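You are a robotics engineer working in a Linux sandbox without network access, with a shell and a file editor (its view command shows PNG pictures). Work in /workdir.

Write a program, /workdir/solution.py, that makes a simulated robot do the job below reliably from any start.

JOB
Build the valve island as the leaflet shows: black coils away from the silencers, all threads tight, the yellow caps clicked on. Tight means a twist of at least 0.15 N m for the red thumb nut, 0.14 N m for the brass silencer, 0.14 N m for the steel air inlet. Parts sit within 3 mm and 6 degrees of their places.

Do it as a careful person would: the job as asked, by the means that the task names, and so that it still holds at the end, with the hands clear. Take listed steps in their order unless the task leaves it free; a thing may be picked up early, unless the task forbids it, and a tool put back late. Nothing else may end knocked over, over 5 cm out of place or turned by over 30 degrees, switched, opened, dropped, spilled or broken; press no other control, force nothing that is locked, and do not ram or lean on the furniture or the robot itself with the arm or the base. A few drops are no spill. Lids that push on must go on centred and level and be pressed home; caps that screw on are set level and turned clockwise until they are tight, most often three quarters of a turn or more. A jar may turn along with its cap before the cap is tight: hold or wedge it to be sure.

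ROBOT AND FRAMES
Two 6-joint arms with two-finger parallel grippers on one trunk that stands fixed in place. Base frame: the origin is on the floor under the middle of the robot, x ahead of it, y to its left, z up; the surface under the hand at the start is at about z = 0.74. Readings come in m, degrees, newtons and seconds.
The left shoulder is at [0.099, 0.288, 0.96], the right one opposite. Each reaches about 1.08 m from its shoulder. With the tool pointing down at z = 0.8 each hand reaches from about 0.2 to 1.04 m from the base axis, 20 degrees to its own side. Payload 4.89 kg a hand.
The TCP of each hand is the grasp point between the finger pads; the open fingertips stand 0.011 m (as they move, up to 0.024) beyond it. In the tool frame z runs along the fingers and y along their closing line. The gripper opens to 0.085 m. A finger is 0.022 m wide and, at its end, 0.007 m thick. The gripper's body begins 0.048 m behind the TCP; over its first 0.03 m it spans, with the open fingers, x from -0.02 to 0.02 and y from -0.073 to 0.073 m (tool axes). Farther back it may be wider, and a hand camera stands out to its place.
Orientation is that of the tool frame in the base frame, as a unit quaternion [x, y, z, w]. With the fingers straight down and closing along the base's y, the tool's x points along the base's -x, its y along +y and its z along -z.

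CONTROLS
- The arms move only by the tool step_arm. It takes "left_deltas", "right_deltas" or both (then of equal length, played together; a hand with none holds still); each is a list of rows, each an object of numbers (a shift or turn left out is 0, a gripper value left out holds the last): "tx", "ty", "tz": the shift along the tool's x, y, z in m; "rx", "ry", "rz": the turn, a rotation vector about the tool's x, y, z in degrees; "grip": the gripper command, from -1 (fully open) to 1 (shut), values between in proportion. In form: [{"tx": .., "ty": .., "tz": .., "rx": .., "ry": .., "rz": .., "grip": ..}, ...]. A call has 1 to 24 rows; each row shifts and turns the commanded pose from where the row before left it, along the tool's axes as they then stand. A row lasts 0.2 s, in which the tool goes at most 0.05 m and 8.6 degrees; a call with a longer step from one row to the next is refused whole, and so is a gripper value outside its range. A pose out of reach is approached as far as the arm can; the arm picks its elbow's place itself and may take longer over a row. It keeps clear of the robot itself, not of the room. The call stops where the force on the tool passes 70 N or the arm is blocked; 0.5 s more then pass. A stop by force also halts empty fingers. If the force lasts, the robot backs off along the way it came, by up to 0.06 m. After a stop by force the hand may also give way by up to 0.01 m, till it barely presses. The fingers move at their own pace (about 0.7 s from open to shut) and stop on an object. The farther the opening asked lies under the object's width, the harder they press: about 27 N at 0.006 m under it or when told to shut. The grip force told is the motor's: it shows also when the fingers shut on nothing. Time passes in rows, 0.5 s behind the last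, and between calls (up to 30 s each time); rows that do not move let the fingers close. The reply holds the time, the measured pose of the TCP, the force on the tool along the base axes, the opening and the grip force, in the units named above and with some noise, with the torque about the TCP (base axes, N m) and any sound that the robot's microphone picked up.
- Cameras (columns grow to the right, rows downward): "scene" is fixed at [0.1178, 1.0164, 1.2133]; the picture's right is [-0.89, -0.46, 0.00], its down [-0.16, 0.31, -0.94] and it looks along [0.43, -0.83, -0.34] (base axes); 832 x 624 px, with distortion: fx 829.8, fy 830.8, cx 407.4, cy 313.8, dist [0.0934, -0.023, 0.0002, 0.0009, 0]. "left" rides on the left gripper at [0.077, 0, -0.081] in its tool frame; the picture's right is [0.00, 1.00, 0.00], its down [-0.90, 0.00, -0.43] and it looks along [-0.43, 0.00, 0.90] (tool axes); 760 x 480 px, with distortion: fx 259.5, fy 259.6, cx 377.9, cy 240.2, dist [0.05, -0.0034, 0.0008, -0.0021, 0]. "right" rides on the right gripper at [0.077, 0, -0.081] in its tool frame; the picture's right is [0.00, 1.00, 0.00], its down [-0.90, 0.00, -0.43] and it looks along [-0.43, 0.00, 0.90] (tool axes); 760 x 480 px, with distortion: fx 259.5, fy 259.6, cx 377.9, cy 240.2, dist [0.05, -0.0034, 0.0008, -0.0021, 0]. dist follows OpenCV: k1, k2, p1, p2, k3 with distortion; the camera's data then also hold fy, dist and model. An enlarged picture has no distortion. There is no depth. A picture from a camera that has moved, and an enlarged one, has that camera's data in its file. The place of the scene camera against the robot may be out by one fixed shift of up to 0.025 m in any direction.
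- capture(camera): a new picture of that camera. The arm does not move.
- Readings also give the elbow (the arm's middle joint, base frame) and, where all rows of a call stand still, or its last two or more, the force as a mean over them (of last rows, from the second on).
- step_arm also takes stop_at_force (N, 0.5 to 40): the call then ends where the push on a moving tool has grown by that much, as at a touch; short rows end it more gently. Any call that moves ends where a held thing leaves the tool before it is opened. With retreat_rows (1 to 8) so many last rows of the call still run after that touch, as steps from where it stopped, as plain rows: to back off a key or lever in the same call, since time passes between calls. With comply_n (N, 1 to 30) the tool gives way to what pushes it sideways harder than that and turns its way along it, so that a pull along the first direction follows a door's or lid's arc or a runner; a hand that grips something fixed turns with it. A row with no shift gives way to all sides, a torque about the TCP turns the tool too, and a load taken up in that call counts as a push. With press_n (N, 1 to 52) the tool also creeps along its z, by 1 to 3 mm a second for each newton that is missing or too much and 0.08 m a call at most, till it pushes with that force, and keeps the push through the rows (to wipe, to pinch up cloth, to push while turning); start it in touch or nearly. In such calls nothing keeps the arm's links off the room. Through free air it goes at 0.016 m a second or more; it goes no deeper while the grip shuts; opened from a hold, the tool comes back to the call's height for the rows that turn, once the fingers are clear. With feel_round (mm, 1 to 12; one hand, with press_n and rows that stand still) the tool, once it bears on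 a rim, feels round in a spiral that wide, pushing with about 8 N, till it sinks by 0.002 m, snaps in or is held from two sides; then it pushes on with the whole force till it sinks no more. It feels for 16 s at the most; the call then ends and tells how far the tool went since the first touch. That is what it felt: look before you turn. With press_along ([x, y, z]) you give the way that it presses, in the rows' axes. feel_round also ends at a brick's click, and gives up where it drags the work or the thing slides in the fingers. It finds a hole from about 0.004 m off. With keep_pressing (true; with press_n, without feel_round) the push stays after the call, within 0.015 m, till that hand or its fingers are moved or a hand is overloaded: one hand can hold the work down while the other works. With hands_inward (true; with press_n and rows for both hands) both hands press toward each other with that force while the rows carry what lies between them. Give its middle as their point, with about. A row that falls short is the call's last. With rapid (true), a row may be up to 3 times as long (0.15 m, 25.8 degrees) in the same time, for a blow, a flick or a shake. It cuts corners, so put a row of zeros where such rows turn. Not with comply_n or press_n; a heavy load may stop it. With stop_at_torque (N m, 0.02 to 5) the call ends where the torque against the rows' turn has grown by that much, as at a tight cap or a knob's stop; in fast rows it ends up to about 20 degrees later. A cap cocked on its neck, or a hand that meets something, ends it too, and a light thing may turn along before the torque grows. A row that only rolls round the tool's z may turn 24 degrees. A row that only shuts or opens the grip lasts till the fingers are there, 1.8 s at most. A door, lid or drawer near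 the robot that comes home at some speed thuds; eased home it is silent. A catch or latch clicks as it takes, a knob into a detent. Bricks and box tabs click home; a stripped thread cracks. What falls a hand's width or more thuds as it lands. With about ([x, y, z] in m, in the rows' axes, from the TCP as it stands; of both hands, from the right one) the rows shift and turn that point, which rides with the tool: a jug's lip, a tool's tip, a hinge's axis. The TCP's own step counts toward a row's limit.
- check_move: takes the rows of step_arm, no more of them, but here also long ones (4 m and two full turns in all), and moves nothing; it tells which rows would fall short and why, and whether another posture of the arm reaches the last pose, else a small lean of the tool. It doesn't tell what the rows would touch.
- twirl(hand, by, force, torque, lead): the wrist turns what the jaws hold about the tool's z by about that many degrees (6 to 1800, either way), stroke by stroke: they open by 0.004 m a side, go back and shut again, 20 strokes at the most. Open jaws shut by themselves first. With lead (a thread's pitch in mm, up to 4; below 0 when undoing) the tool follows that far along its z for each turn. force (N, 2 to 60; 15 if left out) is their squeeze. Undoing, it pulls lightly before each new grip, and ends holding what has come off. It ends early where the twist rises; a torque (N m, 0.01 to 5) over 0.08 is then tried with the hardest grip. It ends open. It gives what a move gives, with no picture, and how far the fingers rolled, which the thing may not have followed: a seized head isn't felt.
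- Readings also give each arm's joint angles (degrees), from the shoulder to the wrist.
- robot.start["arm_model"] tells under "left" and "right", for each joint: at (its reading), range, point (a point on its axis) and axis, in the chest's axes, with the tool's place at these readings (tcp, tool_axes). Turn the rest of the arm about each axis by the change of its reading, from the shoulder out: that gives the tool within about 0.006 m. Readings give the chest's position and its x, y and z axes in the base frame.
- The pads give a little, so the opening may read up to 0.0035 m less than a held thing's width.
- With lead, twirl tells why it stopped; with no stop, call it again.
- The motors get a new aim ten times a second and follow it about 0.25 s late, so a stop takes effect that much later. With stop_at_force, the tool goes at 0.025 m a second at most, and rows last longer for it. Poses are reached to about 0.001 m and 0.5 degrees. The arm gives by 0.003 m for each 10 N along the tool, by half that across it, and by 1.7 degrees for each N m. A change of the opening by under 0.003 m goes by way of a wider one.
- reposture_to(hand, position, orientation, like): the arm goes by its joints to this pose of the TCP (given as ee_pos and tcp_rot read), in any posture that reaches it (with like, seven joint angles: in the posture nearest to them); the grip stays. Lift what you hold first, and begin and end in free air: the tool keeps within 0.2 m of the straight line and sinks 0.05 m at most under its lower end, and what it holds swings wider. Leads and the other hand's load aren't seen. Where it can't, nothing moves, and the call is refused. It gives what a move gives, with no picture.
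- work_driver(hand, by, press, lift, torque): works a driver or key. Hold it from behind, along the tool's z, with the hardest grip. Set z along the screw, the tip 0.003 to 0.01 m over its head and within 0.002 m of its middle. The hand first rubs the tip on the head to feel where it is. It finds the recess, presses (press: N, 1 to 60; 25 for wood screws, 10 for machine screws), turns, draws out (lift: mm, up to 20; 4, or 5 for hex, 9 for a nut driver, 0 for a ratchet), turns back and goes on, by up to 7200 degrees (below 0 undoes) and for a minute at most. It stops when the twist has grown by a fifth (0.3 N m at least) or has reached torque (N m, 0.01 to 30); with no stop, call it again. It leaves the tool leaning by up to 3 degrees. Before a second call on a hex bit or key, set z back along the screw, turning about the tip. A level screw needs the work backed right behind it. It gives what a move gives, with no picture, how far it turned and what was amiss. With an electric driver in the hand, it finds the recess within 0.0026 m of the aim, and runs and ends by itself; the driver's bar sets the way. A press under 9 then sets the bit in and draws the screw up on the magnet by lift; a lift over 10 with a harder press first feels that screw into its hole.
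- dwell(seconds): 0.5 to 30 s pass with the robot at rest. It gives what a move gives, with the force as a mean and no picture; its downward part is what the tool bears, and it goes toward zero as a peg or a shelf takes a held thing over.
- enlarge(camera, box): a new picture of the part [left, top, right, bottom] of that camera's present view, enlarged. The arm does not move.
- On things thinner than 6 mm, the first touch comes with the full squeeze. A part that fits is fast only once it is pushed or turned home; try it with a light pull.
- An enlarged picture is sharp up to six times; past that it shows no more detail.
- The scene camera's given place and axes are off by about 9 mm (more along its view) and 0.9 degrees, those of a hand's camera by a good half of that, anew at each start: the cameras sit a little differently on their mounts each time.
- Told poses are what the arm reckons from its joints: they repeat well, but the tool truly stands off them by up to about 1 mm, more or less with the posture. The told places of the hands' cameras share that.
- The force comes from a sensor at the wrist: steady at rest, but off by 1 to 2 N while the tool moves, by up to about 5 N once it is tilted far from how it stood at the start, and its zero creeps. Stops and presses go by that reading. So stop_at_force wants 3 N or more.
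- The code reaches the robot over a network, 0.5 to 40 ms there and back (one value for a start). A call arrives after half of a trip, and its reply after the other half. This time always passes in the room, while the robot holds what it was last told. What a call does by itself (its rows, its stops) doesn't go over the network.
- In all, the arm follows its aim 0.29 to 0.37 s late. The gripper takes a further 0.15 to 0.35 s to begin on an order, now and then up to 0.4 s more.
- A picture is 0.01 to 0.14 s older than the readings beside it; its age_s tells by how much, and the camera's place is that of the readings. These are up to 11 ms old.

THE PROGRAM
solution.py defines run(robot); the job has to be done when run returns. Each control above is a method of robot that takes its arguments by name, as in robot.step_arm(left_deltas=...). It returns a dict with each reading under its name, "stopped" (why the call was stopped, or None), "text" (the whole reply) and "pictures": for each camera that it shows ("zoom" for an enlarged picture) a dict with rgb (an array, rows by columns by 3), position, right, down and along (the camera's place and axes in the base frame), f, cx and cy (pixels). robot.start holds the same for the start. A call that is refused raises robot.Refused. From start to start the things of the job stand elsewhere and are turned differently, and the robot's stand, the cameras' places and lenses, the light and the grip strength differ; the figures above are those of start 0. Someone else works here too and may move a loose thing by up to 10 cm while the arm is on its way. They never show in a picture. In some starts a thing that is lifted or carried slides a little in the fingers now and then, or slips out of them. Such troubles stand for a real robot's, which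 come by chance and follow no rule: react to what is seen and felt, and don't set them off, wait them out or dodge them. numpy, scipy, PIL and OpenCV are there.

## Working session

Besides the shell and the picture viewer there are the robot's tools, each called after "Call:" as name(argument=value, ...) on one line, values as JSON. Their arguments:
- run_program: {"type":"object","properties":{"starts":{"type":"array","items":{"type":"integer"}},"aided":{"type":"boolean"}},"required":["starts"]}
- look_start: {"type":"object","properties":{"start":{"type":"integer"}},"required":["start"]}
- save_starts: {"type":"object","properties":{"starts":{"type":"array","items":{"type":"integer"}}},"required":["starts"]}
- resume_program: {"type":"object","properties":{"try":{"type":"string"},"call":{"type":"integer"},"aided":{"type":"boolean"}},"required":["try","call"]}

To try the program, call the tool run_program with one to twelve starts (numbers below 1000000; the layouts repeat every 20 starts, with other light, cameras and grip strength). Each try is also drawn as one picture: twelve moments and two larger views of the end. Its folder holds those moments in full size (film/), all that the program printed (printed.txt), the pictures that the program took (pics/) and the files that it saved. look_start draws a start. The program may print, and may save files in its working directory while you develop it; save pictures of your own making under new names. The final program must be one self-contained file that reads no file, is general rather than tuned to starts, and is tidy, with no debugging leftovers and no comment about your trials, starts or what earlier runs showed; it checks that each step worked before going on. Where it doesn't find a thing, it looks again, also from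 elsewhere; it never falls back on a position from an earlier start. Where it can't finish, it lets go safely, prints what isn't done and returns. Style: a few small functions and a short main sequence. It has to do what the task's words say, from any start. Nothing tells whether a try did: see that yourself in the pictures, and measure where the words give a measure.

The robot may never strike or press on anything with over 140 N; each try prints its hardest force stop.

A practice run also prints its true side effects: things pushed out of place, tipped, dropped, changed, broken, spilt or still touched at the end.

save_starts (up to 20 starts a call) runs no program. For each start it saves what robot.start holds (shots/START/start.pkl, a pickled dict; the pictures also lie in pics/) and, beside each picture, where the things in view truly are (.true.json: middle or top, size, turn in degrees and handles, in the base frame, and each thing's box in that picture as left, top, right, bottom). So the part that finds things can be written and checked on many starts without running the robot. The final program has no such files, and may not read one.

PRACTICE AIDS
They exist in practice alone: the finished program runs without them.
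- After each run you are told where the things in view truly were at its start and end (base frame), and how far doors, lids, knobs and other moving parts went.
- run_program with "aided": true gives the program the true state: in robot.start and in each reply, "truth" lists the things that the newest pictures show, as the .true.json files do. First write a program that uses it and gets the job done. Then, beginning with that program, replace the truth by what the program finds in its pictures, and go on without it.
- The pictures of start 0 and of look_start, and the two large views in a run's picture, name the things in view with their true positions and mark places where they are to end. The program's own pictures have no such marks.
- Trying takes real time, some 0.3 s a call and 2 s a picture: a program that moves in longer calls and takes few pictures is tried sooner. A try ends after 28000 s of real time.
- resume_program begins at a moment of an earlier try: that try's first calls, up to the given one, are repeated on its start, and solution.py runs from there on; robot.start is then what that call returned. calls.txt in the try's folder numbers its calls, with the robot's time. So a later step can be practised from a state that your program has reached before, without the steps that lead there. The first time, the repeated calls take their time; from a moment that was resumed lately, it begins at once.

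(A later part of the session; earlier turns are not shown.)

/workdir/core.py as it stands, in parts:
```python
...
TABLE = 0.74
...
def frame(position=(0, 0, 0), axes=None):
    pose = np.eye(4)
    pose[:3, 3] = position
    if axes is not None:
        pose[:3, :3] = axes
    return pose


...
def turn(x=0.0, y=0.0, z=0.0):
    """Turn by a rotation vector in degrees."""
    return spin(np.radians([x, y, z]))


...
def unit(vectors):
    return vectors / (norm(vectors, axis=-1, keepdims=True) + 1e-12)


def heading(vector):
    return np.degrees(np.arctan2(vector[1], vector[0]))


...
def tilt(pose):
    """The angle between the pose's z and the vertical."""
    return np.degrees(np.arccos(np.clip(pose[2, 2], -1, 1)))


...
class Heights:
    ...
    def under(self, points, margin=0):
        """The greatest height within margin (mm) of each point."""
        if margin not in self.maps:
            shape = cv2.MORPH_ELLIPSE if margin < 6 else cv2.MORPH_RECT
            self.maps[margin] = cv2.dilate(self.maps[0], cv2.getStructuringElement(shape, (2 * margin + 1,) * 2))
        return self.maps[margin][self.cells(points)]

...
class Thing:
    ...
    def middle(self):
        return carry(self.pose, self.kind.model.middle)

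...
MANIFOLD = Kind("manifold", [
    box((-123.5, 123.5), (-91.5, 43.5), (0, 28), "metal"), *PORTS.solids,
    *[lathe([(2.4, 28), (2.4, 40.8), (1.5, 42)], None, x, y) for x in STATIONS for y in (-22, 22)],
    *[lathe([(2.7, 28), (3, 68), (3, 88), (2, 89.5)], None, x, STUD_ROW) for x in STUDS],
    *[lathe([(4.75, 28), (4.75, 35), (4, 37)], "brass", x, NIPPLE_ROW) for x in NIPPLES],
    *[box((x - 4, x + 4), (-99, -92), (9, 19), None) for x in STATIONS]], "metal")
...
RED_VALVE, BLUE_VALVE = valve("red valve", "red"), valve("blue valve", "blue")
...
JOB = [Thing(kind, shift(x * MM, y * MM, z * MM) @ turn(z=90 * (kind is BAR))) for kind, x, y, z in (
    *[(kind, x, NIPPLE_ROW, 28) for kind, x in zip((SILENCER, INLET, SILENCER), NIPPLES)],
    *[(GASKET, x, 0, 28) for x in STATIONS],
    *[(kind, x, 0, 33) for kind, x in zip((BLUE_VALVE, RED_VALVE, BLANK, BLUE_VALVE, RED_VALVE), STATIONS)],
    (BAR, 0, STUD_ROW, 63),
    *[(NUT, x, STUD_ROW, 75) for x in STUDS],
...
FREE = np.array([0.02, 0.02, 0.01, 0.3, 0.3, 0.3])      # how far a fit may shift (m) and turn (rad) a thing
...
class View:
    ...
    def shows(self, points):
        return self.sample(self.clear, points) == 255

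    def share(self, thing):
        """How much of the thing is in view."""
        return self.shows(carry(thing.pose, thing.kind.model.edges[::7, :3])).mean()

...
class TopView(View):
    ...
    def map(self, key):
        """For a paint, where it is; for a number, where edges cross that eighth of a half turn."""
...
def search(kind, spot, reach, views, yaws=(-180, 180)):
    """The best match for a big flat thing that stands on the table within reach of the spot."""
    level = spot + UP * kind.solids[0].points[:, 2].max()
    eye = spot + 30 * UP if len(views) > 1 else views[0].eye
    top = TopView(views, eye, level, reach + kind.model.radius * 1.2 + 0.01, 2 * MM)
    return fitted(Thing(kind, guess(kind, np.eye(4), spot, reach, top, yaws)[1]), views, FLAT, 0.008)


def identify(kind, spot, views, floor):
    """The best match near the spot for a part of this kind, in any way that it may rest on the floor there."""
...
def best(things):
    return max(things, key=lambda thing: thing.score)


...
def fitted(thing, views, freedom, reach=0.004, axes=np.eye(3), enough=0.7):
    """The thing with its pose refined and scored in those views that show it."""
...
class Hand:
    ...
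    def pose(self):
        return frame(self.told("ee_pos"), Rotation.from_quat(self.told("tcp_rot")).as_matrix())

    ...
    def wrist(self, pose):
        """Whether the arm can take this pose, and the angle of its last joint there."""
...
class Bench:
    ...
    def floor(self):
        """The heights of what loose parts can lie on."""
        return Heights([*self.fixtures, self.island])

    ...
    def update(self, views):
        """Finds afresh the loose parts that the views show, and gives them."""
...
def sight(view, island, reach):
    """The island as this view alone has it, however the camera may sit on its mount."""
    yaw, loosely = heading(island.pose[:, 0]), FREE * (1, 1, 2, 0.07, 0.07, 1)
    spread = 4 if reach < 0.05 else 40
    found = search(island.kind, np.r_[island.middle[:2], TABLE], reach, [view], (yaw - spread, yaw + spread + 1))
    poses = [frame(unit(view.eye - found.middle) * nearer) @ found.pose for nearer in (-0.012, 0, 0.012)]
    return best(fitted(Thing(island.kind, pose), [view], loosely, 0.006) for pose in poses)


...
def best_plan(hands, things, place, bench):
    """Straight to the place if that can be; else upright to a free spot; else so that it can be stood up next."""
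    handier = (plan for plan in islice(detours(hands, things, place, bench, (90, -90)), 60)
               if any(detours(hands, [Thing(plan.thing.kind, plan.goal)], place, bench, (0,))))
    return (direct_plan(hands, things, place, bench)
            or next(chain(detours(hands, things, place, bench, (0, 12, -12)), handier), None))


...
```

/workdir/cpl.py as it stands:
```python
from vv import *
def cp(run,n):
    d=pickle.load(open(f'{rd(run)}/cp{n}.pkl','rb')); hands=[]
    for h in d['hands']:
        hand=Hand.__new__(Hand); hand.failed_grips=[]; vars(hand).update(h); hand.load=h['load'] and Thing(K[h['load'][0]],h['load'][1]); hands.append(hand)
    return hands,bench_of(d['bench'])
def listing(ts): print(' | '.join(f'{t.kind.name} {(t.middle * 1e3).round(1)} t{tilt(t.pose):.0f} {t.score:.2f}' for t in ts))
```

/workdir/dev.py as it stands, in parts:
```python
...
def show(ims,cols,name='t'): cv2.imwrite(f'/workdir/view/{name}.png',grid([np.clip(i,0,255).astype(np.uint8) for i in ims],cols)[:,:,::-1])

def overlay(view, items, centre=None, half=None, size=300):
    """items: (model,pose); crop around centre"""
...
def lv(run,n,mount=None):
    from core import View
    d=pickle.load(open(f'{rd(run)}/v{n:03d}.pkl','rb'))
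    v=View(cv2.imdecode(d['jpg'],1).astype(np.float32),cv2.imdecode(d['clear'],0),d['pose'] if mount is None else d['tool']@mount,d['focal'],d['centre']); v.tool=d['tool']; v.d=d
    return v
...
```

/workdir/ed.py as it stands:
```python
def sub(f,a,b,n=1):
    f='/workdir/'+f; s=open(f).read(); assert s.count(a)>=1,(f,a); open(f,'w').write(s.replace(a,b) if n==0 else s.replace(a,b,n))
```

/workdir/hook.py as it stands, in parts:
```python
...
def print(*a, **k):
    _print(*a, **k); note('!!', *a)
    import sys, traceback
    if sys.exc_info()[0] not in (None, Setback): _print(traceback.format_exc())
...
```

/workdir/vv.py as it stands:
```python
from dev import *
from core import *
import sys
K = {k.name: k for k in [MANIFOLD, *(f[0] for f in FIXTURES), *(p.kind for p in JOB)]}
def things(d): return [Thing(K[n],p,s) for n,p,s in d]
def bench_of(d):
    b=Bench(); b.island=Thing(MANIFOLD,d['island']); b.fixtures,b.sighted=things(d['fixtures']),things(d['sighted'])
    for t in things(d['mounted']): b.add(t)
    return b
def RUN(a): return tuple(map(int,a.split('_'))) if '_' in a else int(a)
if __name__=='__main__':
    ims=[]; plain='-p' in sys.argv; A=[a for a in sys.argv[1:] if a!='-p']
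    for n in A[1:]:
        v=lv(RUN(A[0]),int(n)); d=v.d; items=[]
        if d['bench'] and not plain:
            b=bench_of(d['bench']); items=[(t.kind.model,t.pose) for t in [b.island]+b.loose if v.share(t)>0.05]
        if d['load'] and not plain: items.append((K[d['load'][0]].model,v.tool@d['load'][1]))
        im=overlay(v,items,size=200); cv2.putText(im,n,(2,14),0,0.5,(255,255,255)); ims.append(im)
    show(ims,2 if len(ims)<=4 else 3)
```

View /workdir/view/t.png

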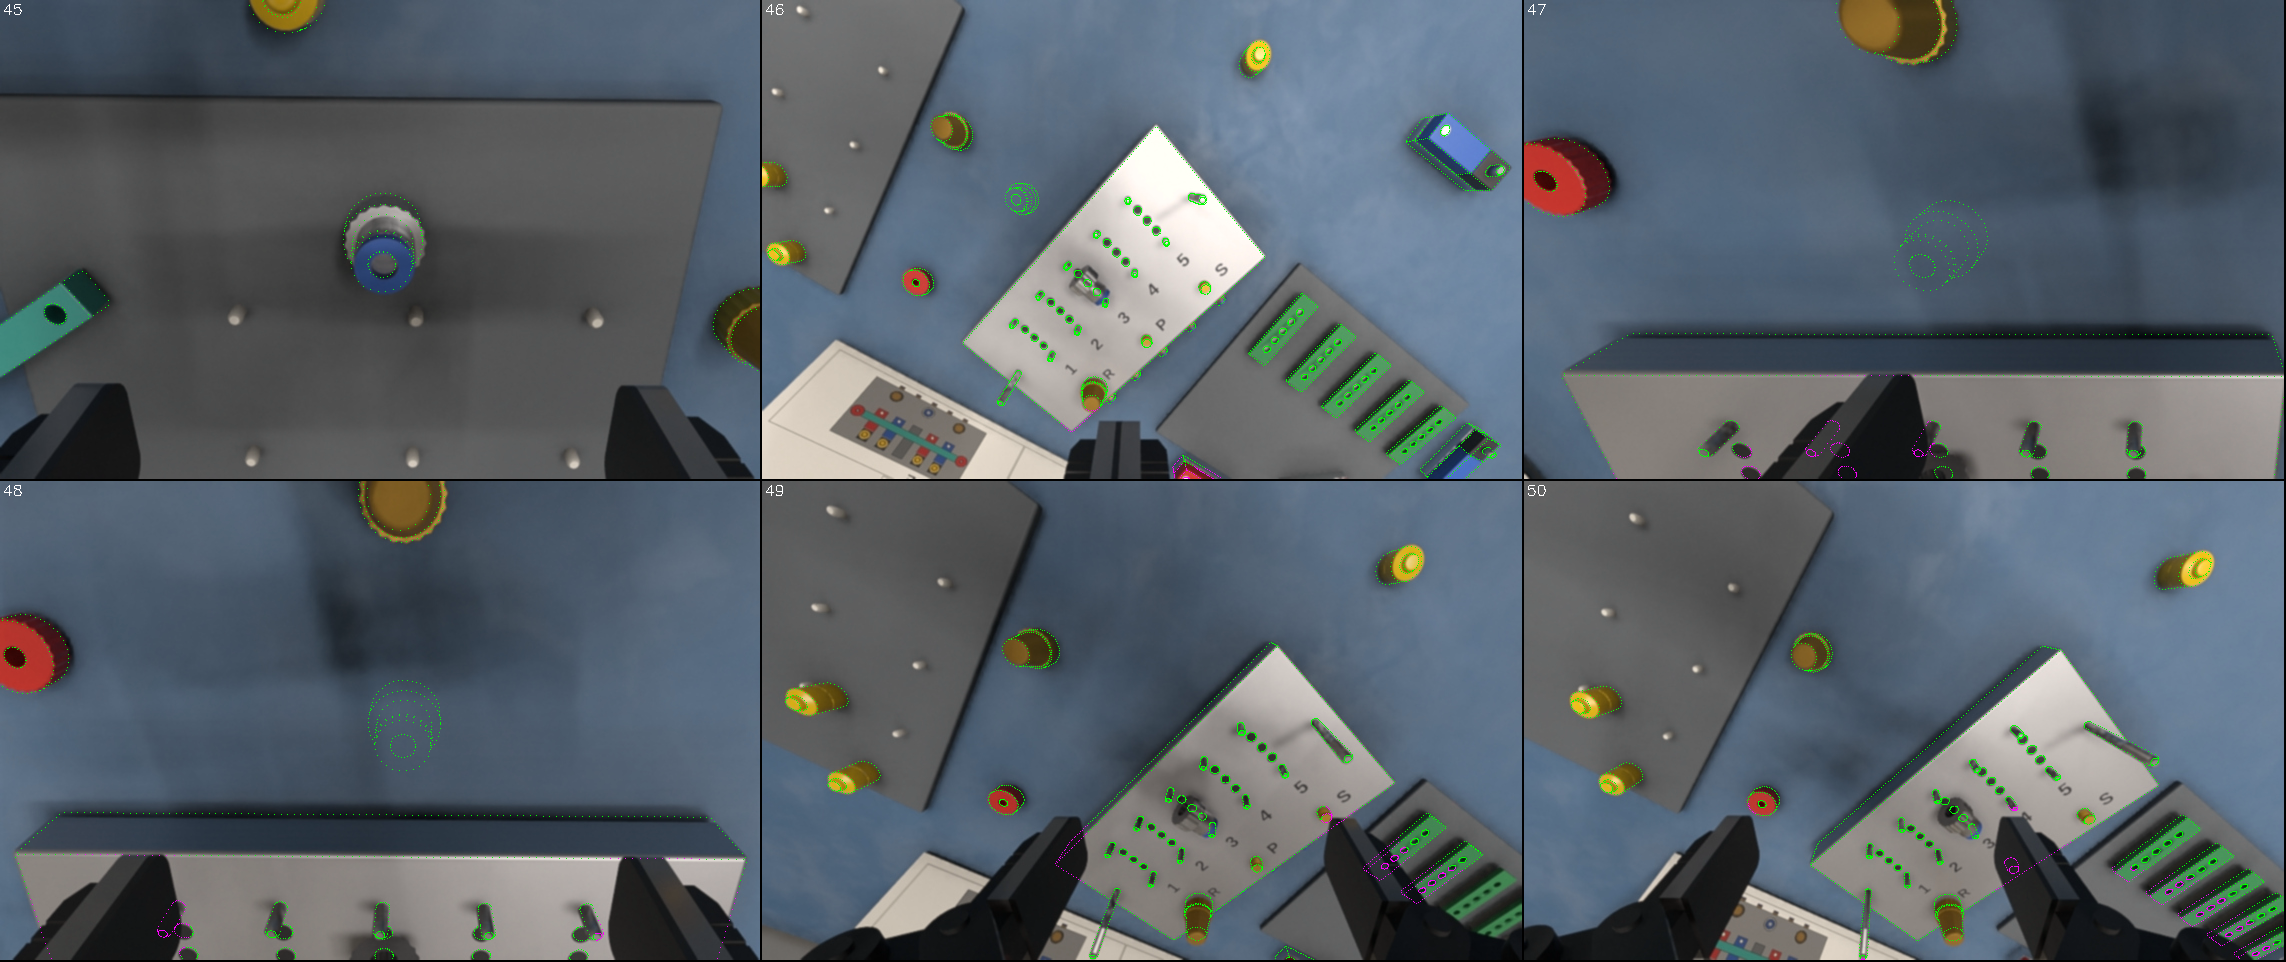

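```bash
cd /workdir && for s in 8 9; do echo "### $s"; grep -n -B6 -A3 -m1 'no grip' runs/026_start$s/notes.txt | cut -c1-130; tail -8 runs/026_start$s/notes.txt | head -0; grep '^== ' runs/026_start$s/notes.txt | tail -2; done; echo '### 10'; grep -B8 -A3 -m1 'OpenCV' runs/026_start10/notes.txt | cut -c1-130;  grep -c OpenCV runs/026_start10/notes.txt; echo '### 15'; grep -B8 -A3 -m1 'fell short' runs/026_start15/notes.txt | cut -c1-130
```

```text
### 8
102-== cp598 t=1134 cpu=228 v126 step 9 red valve
103-take left v127 [880.4  160.75 759.57] t0 s0.71 w72/85 slant 0 
104-DROP red valve row 3/10 open 0
105-!! Setback: dropped on purpose.
106-refind 0.76 [-0.98  0.64  0.  ] -0.0
107-== cp617 t=1166 cpu=230 v129 step 9 red valve
108:!! Setback: no grip on the red valve leaves room for the hand.
109-refind 0.75 [-0.02 -0.21  0.  ] 0.02
110-== cp627 t=1186 cpu=239 v132 step 9 red valve
111-take left v133 [748.39 332.47 767.42] t0 s0.76 w72/85 slant 0 
== cp852 t=1584 cpu=317 v183 step 12 red valve
== cp862 t=1602 cpu=322 v186 step 12 red valve
### 9
137-== cp868 t=1574 cpu=273 v202 step 11 blue valve
138-take left v205 [537.06 351.43 763.24] t8 s0.71 w72/85 slant 0 
139-    888 step_arm 0 0.8808 heard: thud stopped in row 10 (left hand): the held thing left the tool; the commanded pose is now t
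140-!! Setback: the blue valve slipped out of the left hand.
141-refind 0.77 [-0.12 -0.03  0.  ] -0.02
142-== cp892 t=1614 cpu=277 v207 step 11 blue valve
143:!! Setback: no grip on the blue valve leaves room for the hand.
144-refind 0.75 [-0.17 -0.19  0.  ] 0.02
145-== cp908 t=1644 cpu=286 v212 step 11 blue valve
146-!! Setback: no grip on the blue valve leaves room for the hand.
== cp958 t=1746 cpu=321 v227 step 11 blue valve
== cp968 t=1765 cpu=327 v230 step 11 blue valve
### 10
aim v110 load 0.83 [0.3  0.18 0.12] pitch -0.8 island 0.77 [ 0.94 -0.22] -0.02
left [ 0.92 -0.57 -0.35] False 
confirm 0.78 0.87 [0.48 0.63 0.  ]
== cp557 t=1010 cpu=199 v112 step 10 blanking block
take left v113 [858.39 468.61 759.32] t7 s0.77 w72/85 slant 0 
!! Setback: the fingers met something at the blanking block.
refind 0.73 [-1.02  0.35  0.  ] -0.04
== cp572 t=1036 cpu=202 v115 step 10 blanking block
!! Setback: OpenCV(4.12.0) /io/opencv/modules/imgproc/src/imgwarp.cpp:1703: error: (-215:Assertion failed) !_map1.empty() in funct
.
refind 0.71 [-0.1  0.   0. ] -0.01
== cp588 t=1065 cpu=209 v120 step 10 blanking block
9
### 15
!! Setback: dropped on purpose.
refind 0.72 [-0.61  0.62  0.  ] 0.04
== cp631 t=1131 cpu=224 v132 step 11 blue valve
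take left v149 [688.99 248.79 757.54] t89 s0.78 w72/80 slant 45 STAGE
!! Setback: the blue valve slipped out of the left hand.
refind 0.71 [0.02 0.09 0.  ] -0.02
== cp688 t=1220 cpu=238 v151 step 11 blue valve
take left v152 [690.77 246.3  757.82] t89 s0.78 w72/85 slant 45 STAGE
!! Setback: the left arm fell short: None.
refind 0.73 [-0.23  0.16  0.  ] 0.0
== cp711 t=1264 cpu=240 v154 step 11 blue valve
take left v155 [594.84 -54.49 749.69] t88 s0.71 w72/85 slant 85 STAGE
```

```bash
cd /workdir && cat > mv.py <<'E'
from vv import *
ims=[]
for a in sys.argv[1:]:
    r,n=a.split(':'); v=lv(RUN(r),int(n)); d=v.d; items=[]
    if d['bench']:
        b=bench_of(d['bench']); items=[(t.kind.model,t.pose) for t in b.loose if v.share(t)>0.05]
    if d['load']: items.append((K[d['load'][0]].model,v.tool@d['load'][1]))
    im=overlay(v,items,size=300); cv2.putText(im,a,(2,24),0,0.9,(255,255,255),2); ims.append(cv2.resize(im,None,fx=.66,fy=.66,interpolation=cv2.INTER_AREA))
show(ims,3)
E
python mv.py 26_8:130 26_8:187 26_9:231 26_10:113 26_10:116 26_10:118; grep -n -A16 'picture v113' runs/026_start10/log.txt | cut -c1-200 | head -9; grep -n -A22 'picture v152' runs/026_start15/log.txt | cut -c1-330 | tail -12
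```

```text
564:564 picture v113
565-565 1023.5 l step_arm n=1  pos [857.9 469.1 866.7] F [0.3, 0.8, 0.5] M [-0.11, 0.04, 0.01] open 85.2 | 
566-566 1024.6 l step_arm n=1  pos [864.2 465.9 866.7] F [0.4, 0.2, 0.4] M [-0.04, 0.06, 0.02] open 85.2 | 
567-567 1026.1 l step_arm n=4  pos [863.8 467.  812.7] F [0.6, 0.8, 0.9] M [-0.12, 0.06, 0.04] open 85.2 | 
568-568 1029.4 l step_arm n=15 {'stop_at_force': 6} pos [860.8 468.4 780.8] F [0.4, 1.4, 1.3] M [-0.16, 0.05, 0.05] open 85.2 | stopped in row 14 (left hand): the force on the tool changed by as much 
569-569 1030.9 l step_arm n=4  pos [865.9 465.5 829.6] F [0.5, 0.6, 0.8] M [-0.08, 0.07, 0.01] open 85.2 | 
570-570 1032.6 l step_arm n=5  pos [ 865.5  466.4 1020. ] F [0.7, 0.6, 0.0] M [-0.09, 0.1, 0.03] open 85.2 | 
571-571 1036.0 l step_arm n=14  pos [ 650.5  140.5 1061.2] F [0.3, 0.5, 0.5] M [-0.05, 0.05, 0.02] open 85.2 | 
572-572 picture v114
705-705 1252.5 l step_arm n=16  pos [ 439.4  -28.4 1060.6] F [-1.0, 0.7, -0.8] M [-0.15, -0.16, -0.01] open 72.2 | 
706-706 picture v153
707-707 1254.7 l step_arm n=4  pos [ 606.1  -66.8 1060.6] F [-0.9, 0.7, -1.5] M [-0.16, -0.11, 0.01] open 72.2 | 
708-708 1257.0 l step_arm n=8  pos [606.  -66.8 796.5] F [-1.1, 0.7, -1.0] M [-0.13, -0.15, 0.01] open 72.2 | 
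709-709 1261.2 l step_arm n=17 {'stop_at_force': 4} pos [606.1 -66.7 765.6] F [-1.0, 0.6, 0.7] M [-0.1, -0.18, 0.02] open 72.2 | stopped in row 17 (left hand): the force on the tool changed by as much as was asked; the commanded pose now lies on the row's line, as far along as the tool got
710-710 1262.7 l step_arm n=1  pos [606.1 -66.7 765.6] F [-0.9, 0.6, 0.3] M [-0.13, -0.12, 0.03] open 85.0 | 
711-711 1264.1 l step_arm n=4  pos [606.  -66.6 815.4] F [-1.1, 0.7, -0.7] M [-0.14, -0.16, -0.01] open 85.0 | 
712-712 1265.2 l step_arm n=1  pos [606.  -66.6 815.4] F [-1.0, 0.8, -0.5] M [-0.17, -0.15, 0.0] open 85.0 | 
713-713 1266.3 l step_arm n=2  pos [606.1 -66.9 869.2] F [-1.2, 0.7, -0.7] M [-0.12, -0.16, -0.01] open 85.0 | 
714-714 1267.8 l step_arm n=4  pos [ 546.  -105.4  869.6] F [-0.6, 0.6, -0.4] M [-0.1, -0.09, 0.0] open 85.0 | 
715-715 picture v154
716-716 1269.3 l step_arm n=4  pos [600.5 -59.3 868.6] F [-1.1, 0.5, -0.4] M [-0.1, -0.15, 0.0] open 85.0 | 
```

View /workdir/view/t.png

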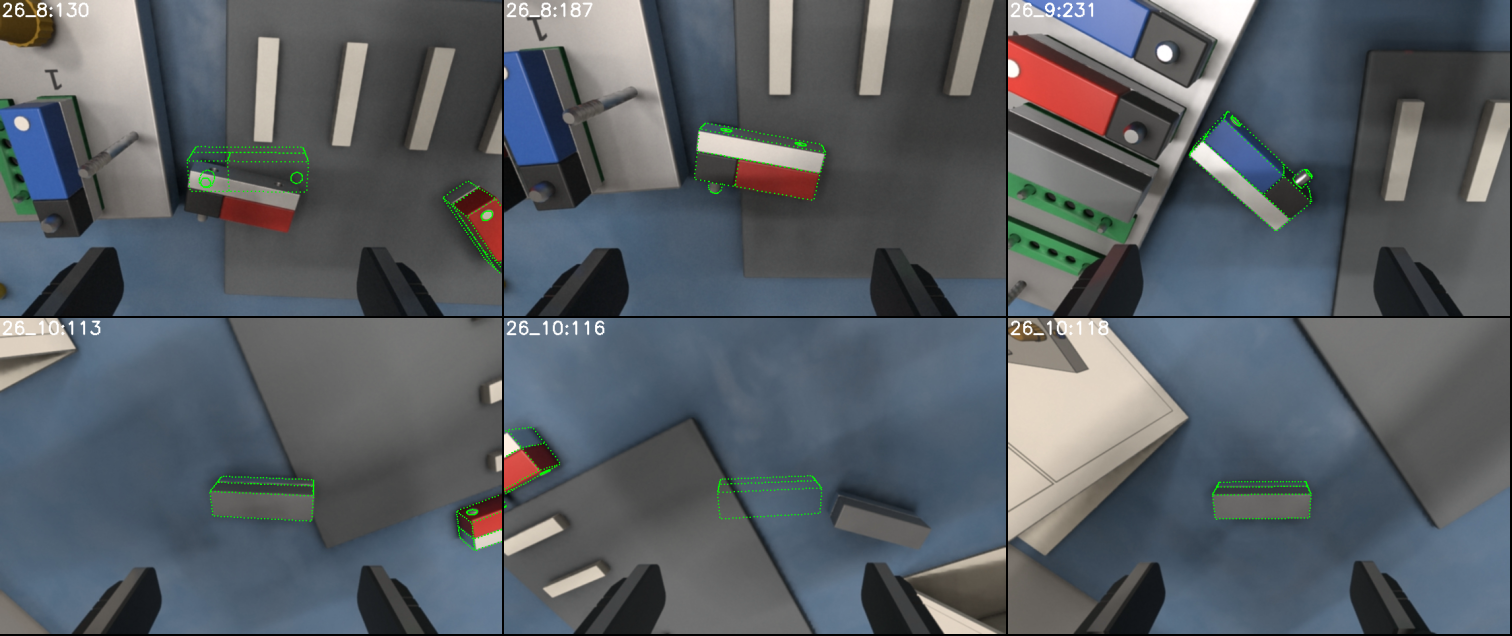

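```bash
cd /workdir && grep -n -A12 'picture v152' runs/026_start15/log.txt | cut -c1-420 | tail -7; grep -n -A12 'picture v155' runs/026_start15/log.txt | cut -c1-420 | tail -7; grep -A1 'fell short' runs/026_start15/notes.txt | head -0; grep -B1 'fell short' runs/026_start15/notes.txt | grep take; python - <<'E'
from cpl import *
hands,b=cp((26,15),711)
vs=[lv((26,15),k) for k in (155,154)]; b=bench_of(vs[0].d['bench']); new=b.update(vs); listing(new)
t=[t for t in new if t.kind is BLUE_VALVE]
p=best_plan(hands,t,b.island.pose@JOB[11].pose,b)
g=p.goal@p.grip; print(p.hand.side, g, p.hand.wrist(g), p.thing.pose@p.grip, p.hand.wrist(p.thing.pose@p.grip), p.hand.base)
E
```

```text
700-700 1241.6 l step_arm n=8 {'stop_at_force': 20} pos [690.3 242.3 807.2] F [-0.7, 1.5, -2.6] M [-0.36, -0.05, 0.11] open 72.2 | 
701-701 1242.8 l step_arm n=2  pos [689.9 242.1 882.2] F [-0.8, 1.3, -2.6] M [-0.35, -0.06, 0.12] open 72.2 | 
702-702 1246.0 l step_arm n=13  pos [ 417.5 -219.4  881.2] F [-1.9, -0.6, -0.2] M [-0.03, -0.1, -0.06] open 72.2 | 
703-703 1247.5 l step_arm n=4  pos [ 416.9 -218.4  931.8] F [-1.8, -0.8, -0.9] M [0.03, -0.18, -0.04] open 72.2 | 
704-704 1248.6 l step_arm n=2  pos [ 415.8 -218.6 1019.6] F [-1.9, -0.4, -0.4] M [-0.02, -0.15, -0.07] open 72.2 | 
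705-705 1252.5 l step_arm n=16  pos [ 439.4  -28.4 1060.6] F [-1.0, 0.7, -0.8] M [-0.15, -0.16, -0.01] open 72.2 | 
706-706 picture v153
723-723 1291.6 l step_arm n=8 {'stop_at_force': 20} pos [597.1 -57.9 797.1] F [-0.5, 1.0, -1.7] M [-0.15, -0.08, 0.02] open 72.2 | 
724-724 1292.7 l step_arm n=2  pos [596.6 -57.7 847.6] F [-0.9, 0.7, -1.8] M [-0.14, -0.1, 0.0] open 72.2 | 
725-725 1296.0 l step_arm n=13  pos [597.1 -61.5 846.2] F [-0.9, 0.8, -1.8] M [-0.15, -0.1, 0.02] open 72.2 | 
726-726 1297.5 l step_arm n=4  pos [597.  -62.6 788.5] F [-0.5, 1.1, -1.2] M [-0.17, -0.07, 0.03] open 72.2 | 
727-727 1301.6 l step_arm n=17 {'stop_at_force': 4} pos [597.9 -62.1 759.3] F [-1.3, 1.3, 0.6] M [-0.21, -0.18, 0.03] open 72.2 | stopped in row 17 (left hand): the force on the tool changed by as much as was asked; the commanded pose now lies on the row's line, as far along as the tool got
728-728 1302.9 l step_arm n=1  pos [597.8 -62.1 759.3] F [-1.0, 1.1, -0.1] M [-0.19, -0.14, 0.05] open 85.0 | 
729-729 1304.4 l step_arm n=4  pos [597.9 -62.1 809.2] F [-0.7, 1.1, -1.0] M [-0.18, -0.09, 0.01] open 85.0 | 
take left v152 [690.77 246.3  757.82] t89 s0.78 w72/85 slant 45 STAGE
take left v157 [600.47 -60.69 749.74] t90 s0.76 w72/80 slant 45 STAGE
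take left v162 [600.38 -60.57 749.94] t89 s0.75 w72/80 slant 45 STAGE
take left v167 [599.71 -60.59 749.59] t89 s0.75 w72/80 slant 45 STAGE
take left v172 [600.07 -60.61 749.59] t89 s0.76 w72/80 slant 45 STAGE
take left v177 [600.55 -60.11 749.69] t89 s0.75 w72/80 slant 45 STAGE
take left v182 [600.81 -60.55 749.99] t89 s0.75 w72/80 slant 45 STAGE
take left v187 [600.3  -60.76 749.8 ] t89 s0.75 w72/80 slant 45 STAGE
thumb nut [658.2  63.5 745.8] t0 0.89 | signal cap [691.3 -75.9 752.3] t1 0.73 | blue valve [594.9 -54.5 749.7] t88 0.71 | red valve [607.9  32.3 759.2] t0 0.67
left [[-0.8627 -0.5    -0.0755  0.5967]
 [-0.4981  0.866  -0.0436 -0.0619]
 [ 0.0872  0.     -0.9962  0.7575]
 [ 0.      0.      0.      1.    ]] (np.True_, np.float64(-59.63835630267119)) [[ 0.6759 -0.7355  0.047   0.5975]
 [-0.7348 -0.6774 -0.0347 -0.0575]
 [ 0.0574 -0.0111 -0.9983  0.7574]
 [ 0.      0.      0.      1.    ]] (np.True_, np.float64(-163.39767142713544)) [0.06   0.42   0.9599]
```

```bash
cd /workdir && cat > t25.py <<'E'
from vv import *
np.set_printoptions(precision=1, suppress=True)
run=RUN(sys.argv[1]); ims=[]
for n in map(int,sys.argv[2:]):
    v=lv(run,n); isl=Thing(MANIFOLD,v.d['bench']['island'])
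    s=sight(v,isl,0.03); print(n,v.d['side'],round(s.score,2),(s.middle-isl.middle)*1e3,round(tilt(s.pose),1),round(v.share(s),2))
    ims.append(cv2.resize(overlay(v,[(MANIFOLD.model,s.pose)],size=300),None,fx=.66,fy=.66,interpolation=cv2.INTER_AREA))
show(ims,3)
E
python t25.py 26_9 13 14 15 16 17 18;  grep -h '^find' runs/02[45]_*/notes.txt | awk '{print $2}' | sort | uniq -c | tr '\n' ' '
```

```text
13 left 0.89 [  3.1  -1.3 -17.1] 0.6 0.98
14 left 0.39 [ -4.9  -9.6 -20.6] 1.7 1.0
15 left 0.92 [-12.9  -2.6 -14.5] 0.6 0.74
16 left 0.84 [  2.4  -1.1 -17.5] 0.6 0.97
17 left 0.89 [ -1.6   4.8 -17. ] 0.6 1.0
18 left 0.29 [-10.9   6.1 -16. ] 0.2 0.96
      1 0.72       2 0.74       2 0.76       1 0.78       2 0.79       3 0.8       5 0.81       1 0.82       5 0.83       2 0.84       1 0.85       2 0.86       5 0.87       5 0.88       6 0.89       1 0.91 
```

View /workdir/view/t.png

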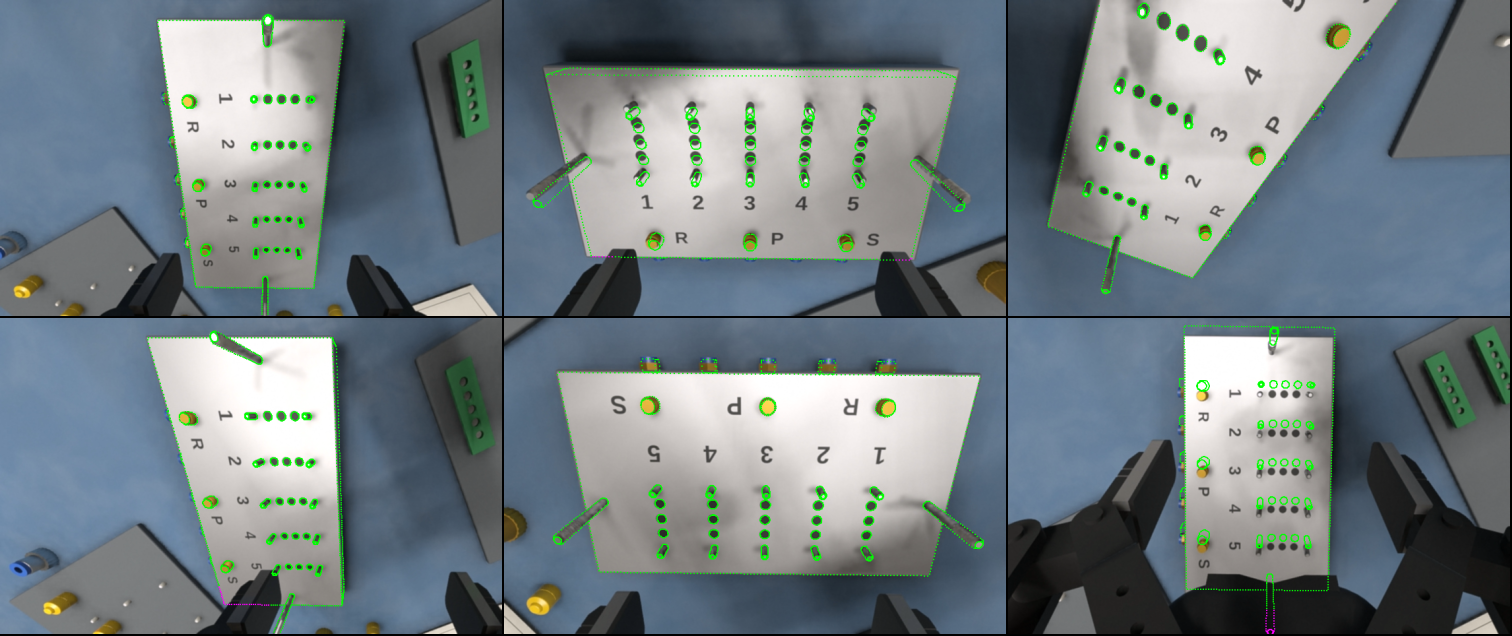

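```bash
cd /workdir && cat > t26.py <<'E'
from vv import *
import time, multiprocessing as mp
cv2.setNumThreads(1)
np.set_printoptions(precision=1, suppress=True)
def sight2(view, island, reach):
    yaw, loosely = heading(island.pose[:, 0]), FREE * (1, 1, 2, 0.07, 0.07, 1)
    spread = 4 if reach < 0.05 else 40
    spots = [np.r_[island.middle[:2], TABLE] + unit(view.eye - island.middle) * nearer for nearer in np.arange(-2, 3) * 0.01]
    found = [search(island.kind, spot, reach, [view], (yaw - spread, yaw + spread + 1)) for spot in spots]
    return best(fitted(thing, [view], loosely, 0.006) for thing in found)
def one(run):
    out=''
    for first in (12,19):
        try: v=lv(run,first)
        except Exception: continue
        isl=Thing(MANIFOLD,v.d['bench']['island'])
        for f in (sight,sight2):
            t0=time.time(); found=f(v,isl,0.12); t1=time.time()
            p=frame(np.r_[found.pose[:2, 3], TABLE]) @ turn(z=heading(found.pose[:, 0]))
            ss=[f(lv(run,n),Thing(MANIFOLD,p),0.03) for n in range(first+1,first+7)]
            out+=f'{run} {v.d["side"][0]} {f.__name__:6} dz{(found.middle-isl.middle)[2]*1e3:4.0f} {found.score:.2f} | '+' '.join(f'{s.score:.2f}' for s in ss)+f' bad={sum(s.score<0.55 for s in ss)} {t1-t0:.1f}s {time.time()-t1:.1f}s\n'
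    return out
if __name__=='__main__':
    runs=[(int(d[:3]),int(d.split('start')[1])) for d in sorted(__import__('os').listdir('runs')) if d[:3] in ('024','025','026')]
    with mp.Pool(2) as p: open('/tmp/t26.txt','w').write(''.join(p.map(one,runs)))
E
OMP_NUM_THREADS=1 OPENBLAS_NUM_THREADS=1 timeout 570 python t26.py; for f in 'sight ' sight2; do grep "$f" /tmp/t26.txt | grep -o 'bad=.' | sort | uniq -c | tr '\n' ' '; echo; done; grep -v 'bad=0' /tmp/t26.txt | head -30
```

```text
     51 bad=0       3 bad=1       1 bad=3       1 bad=6 
     54 bad=0       1 bad=1       1 bad=6 
(24, 20) r sight  dz  12 0.88 | 0.88 0.91 0.92 0.89 0.90 0.33 bad=1 0.9s 2.1s
(24, 23) r sight  dz   6 0.89 | 0.90 0.87 0.23 0.88 0.92 0.83 bad=1 0.8s 2.1s
(24, 23) r sight2 dz   6 0.89 | 0.90 0.87 0.23 0.88 0.92 0.83 bad=1 3.4s 6.9s
(25, 55) l sight  dz  14 0.79 | 0.88 0.92 0.92 0.90 0.89 0.23 bad=1 0.8s 2.2s
(26, 9) l sight  dz -16 0.90 | 0.32 0.38 0.92 0.85 0.89 0.29 bad=3 0.8s 2.2s
(26, 9) l sight  dz  16 0.09 | 0.05 0.00 0.00 0.09 0.10 0.00 bad=6 0.8s 2.1s
(26, 9) l sight2 dz -13 0.11 | 0.06 0.00 0.00 0.09 0.11 0.00 bad=6 3.2s 6.5s
```

```bash
cd /workdir && python - <<'E'
from ed import sub
sub('src/f_survey.py','''    found = search(island.kind, np.r_[island.middle[:2], TABLE], reach, [view], (yaw - spread, yaw + spread + 1))
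    poses = [frame(unit(view.eye - found.middle) * nearer) @ found.pose for nearer in (-0.012, 0, 0.012)]
    return best(fitted(Thing(island.kind, pose), [view], loosely, 0.006) for pose in poses)
''','''    spots = np.r_[island.middle[:2], TABLE] + np.outer(np.linspace(-0.02, 0.02, 5), unit(view.eye - island.middle))
    found = [search(island.kind, spot, reach, [view], (yaw - spread, yaw + spread + 1)) for spot in spots]
    return best(fitted(thing, [view], loosely, 0.006) for thing in found)
''')
E
./build.sh; python - <<'E'
from cpl import *
import core
vs=[lv((26,10),k) for k in (118,117)]; b=bench_of(vs[0].d['bench'])
_i=core.identify
def ident(kind,spot,views,floor):
    print(kind.name,(spot*1e3).round(),floor.under(spot[None]),[ (v.eye*1e3).round() for v in views]); r=_i(kind,spot,views,floor); print('   ',round(r.score,2)); return r
core.identify=ident
listing(b.fixtures)
try: listing(b.update(vs))
except Exception as e: print('EXC',str(e)[:50])
E
cat > t27.py <<'E'
from cpl import *
import time
run=RUN(sys.argv[1]); kind=K[sys.argv[2]]; vs=[lv(run,k) for k in range(int(sys.argv[3]),int(sys.argv[4])+1)]
b=bench_of(vs[-1].d['bench']); floor=b.floor(); t0=time.time(); out=[]
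step=kind.model.radius+0.025
for x,y in product(np.arange(0.3,1.1,step),np.arange(-0.55,0.62,step)):
    spot=np.array([x,y,TABLE])
    if floor.under(spot[None])>TABLE+0.1 or not any(v.shows(spot[None])[0] for v in vs): continue
    try: out.append(identify(kind,spot,vs,floor))
    except Exception as e: print('EXC',spot,str(e)[:60])
print(len(out),round(time.time()-t0,1),'s'); out.sort(key=likelihood,reverse=True); listing(out[:8])
E
python t27.py 26_3 'air inlet' 51 62
```

```text
gasket mat [722.3 412.9 748.5] t0 0.63 | peg mat [ 739.8 -139.6  747.5] t0 0.56 | leaflet [1010.6  118.6  870. ] t0 0.75
blanking block [932. 417. 754.] [0.74] [array([876., 360., 942.]), array([822., 405., 941.])]
    0.73
blanking block [1135.  367.  754.] [0.74] [array([876., 360., 942.]), array([822., 405., 941.])]
EXC OpenCV(4.12.0) /io/opencv/modules/imgproc/src/imgw
444 51.8 s
air inlet [780.7  51.  778.8] t107 0.61 | air inlet [691.4 477.3 752.2] t89 0.38 | air inlet [691.4 477.3 752.2] t89 0.38 | air inlet [524.3 258.2 751.1] t106 0.34 | air inlet [326.9 135.1 754.4] t180 0.42 | air inlet [785.6  51.  779.2] t112 0.31 | air inlet [527.3 258.3 751. ] t107 0.30 | air inlet [325.6 125.8 754.4] t180 0.39
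```

```bash
cd /workdir && python - <<'E'
from cpl import *
hands,b=cp((26,15),711)
vs=[lv((26,15),k) for k in (157,156)]; b=bench_of(vs[0].d['bench']); new=b.update(vs)
t=[t for t in new if t.kind is BLUE_VALVE]
p=best_plan(hands,t,b.island.pose@JOB[11].pose,b)
g=p.goal@p.grip; print(p.hand.side); print(g, p.hand.wrist(g)); print('wrist centre',g[:3,3]-0.2425*g[:3,2])
E
grep -n -A9 'picture v157' runs/026_start15/log.txt | cut -c1-400 | tail -4; grep -l 'fell short\|no clear' runs/0*/notes.txt
```

```text
left
[[ 0.6124  0.5     0.6124  0.4115]
 [ 0.3536 -0.866   0.3536 -0.2249]
 [ 0.7071  0.     -0.7071  0.7564]
 [ 0.      0.      0.      1.    ]] (np.True_, np.float64(83.93845995791338))
wrist centre [ 0.263  -0.3106  0.9278]
742-742 1329.6 l step_arm n=8 {'stop_at_force': 20} pos [597.2 -60.9 799.2] F [-0.5, 2.0, -2.1] M [-0.29, 0.06, 0.21] open 72.5 | 
743-743 1330.7 l step_arm n=2  pos [596.7 -59.7 874. ] F [-0.3, 2.4, -2.2] M [-0.33, 0.08, 0.24] open 72.5 | 
744-744 1333.8 l step_arm n=12  pos [ 415.2 -221.3  875.3] F [-1.3, -0.5, -0.5] M [0.0, -0.08, -0.02] open 72.5 | 
745-745 1334.7 l step_arm n=4  pos [ 415.2 -221.1  874.2] F [-1.1, -0.5, -0.8] M [-0.01, -0.1, 0.0] open 72.5 | 
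runs/021_start11/notes.txt
runs/026_start15/notes.txt
```

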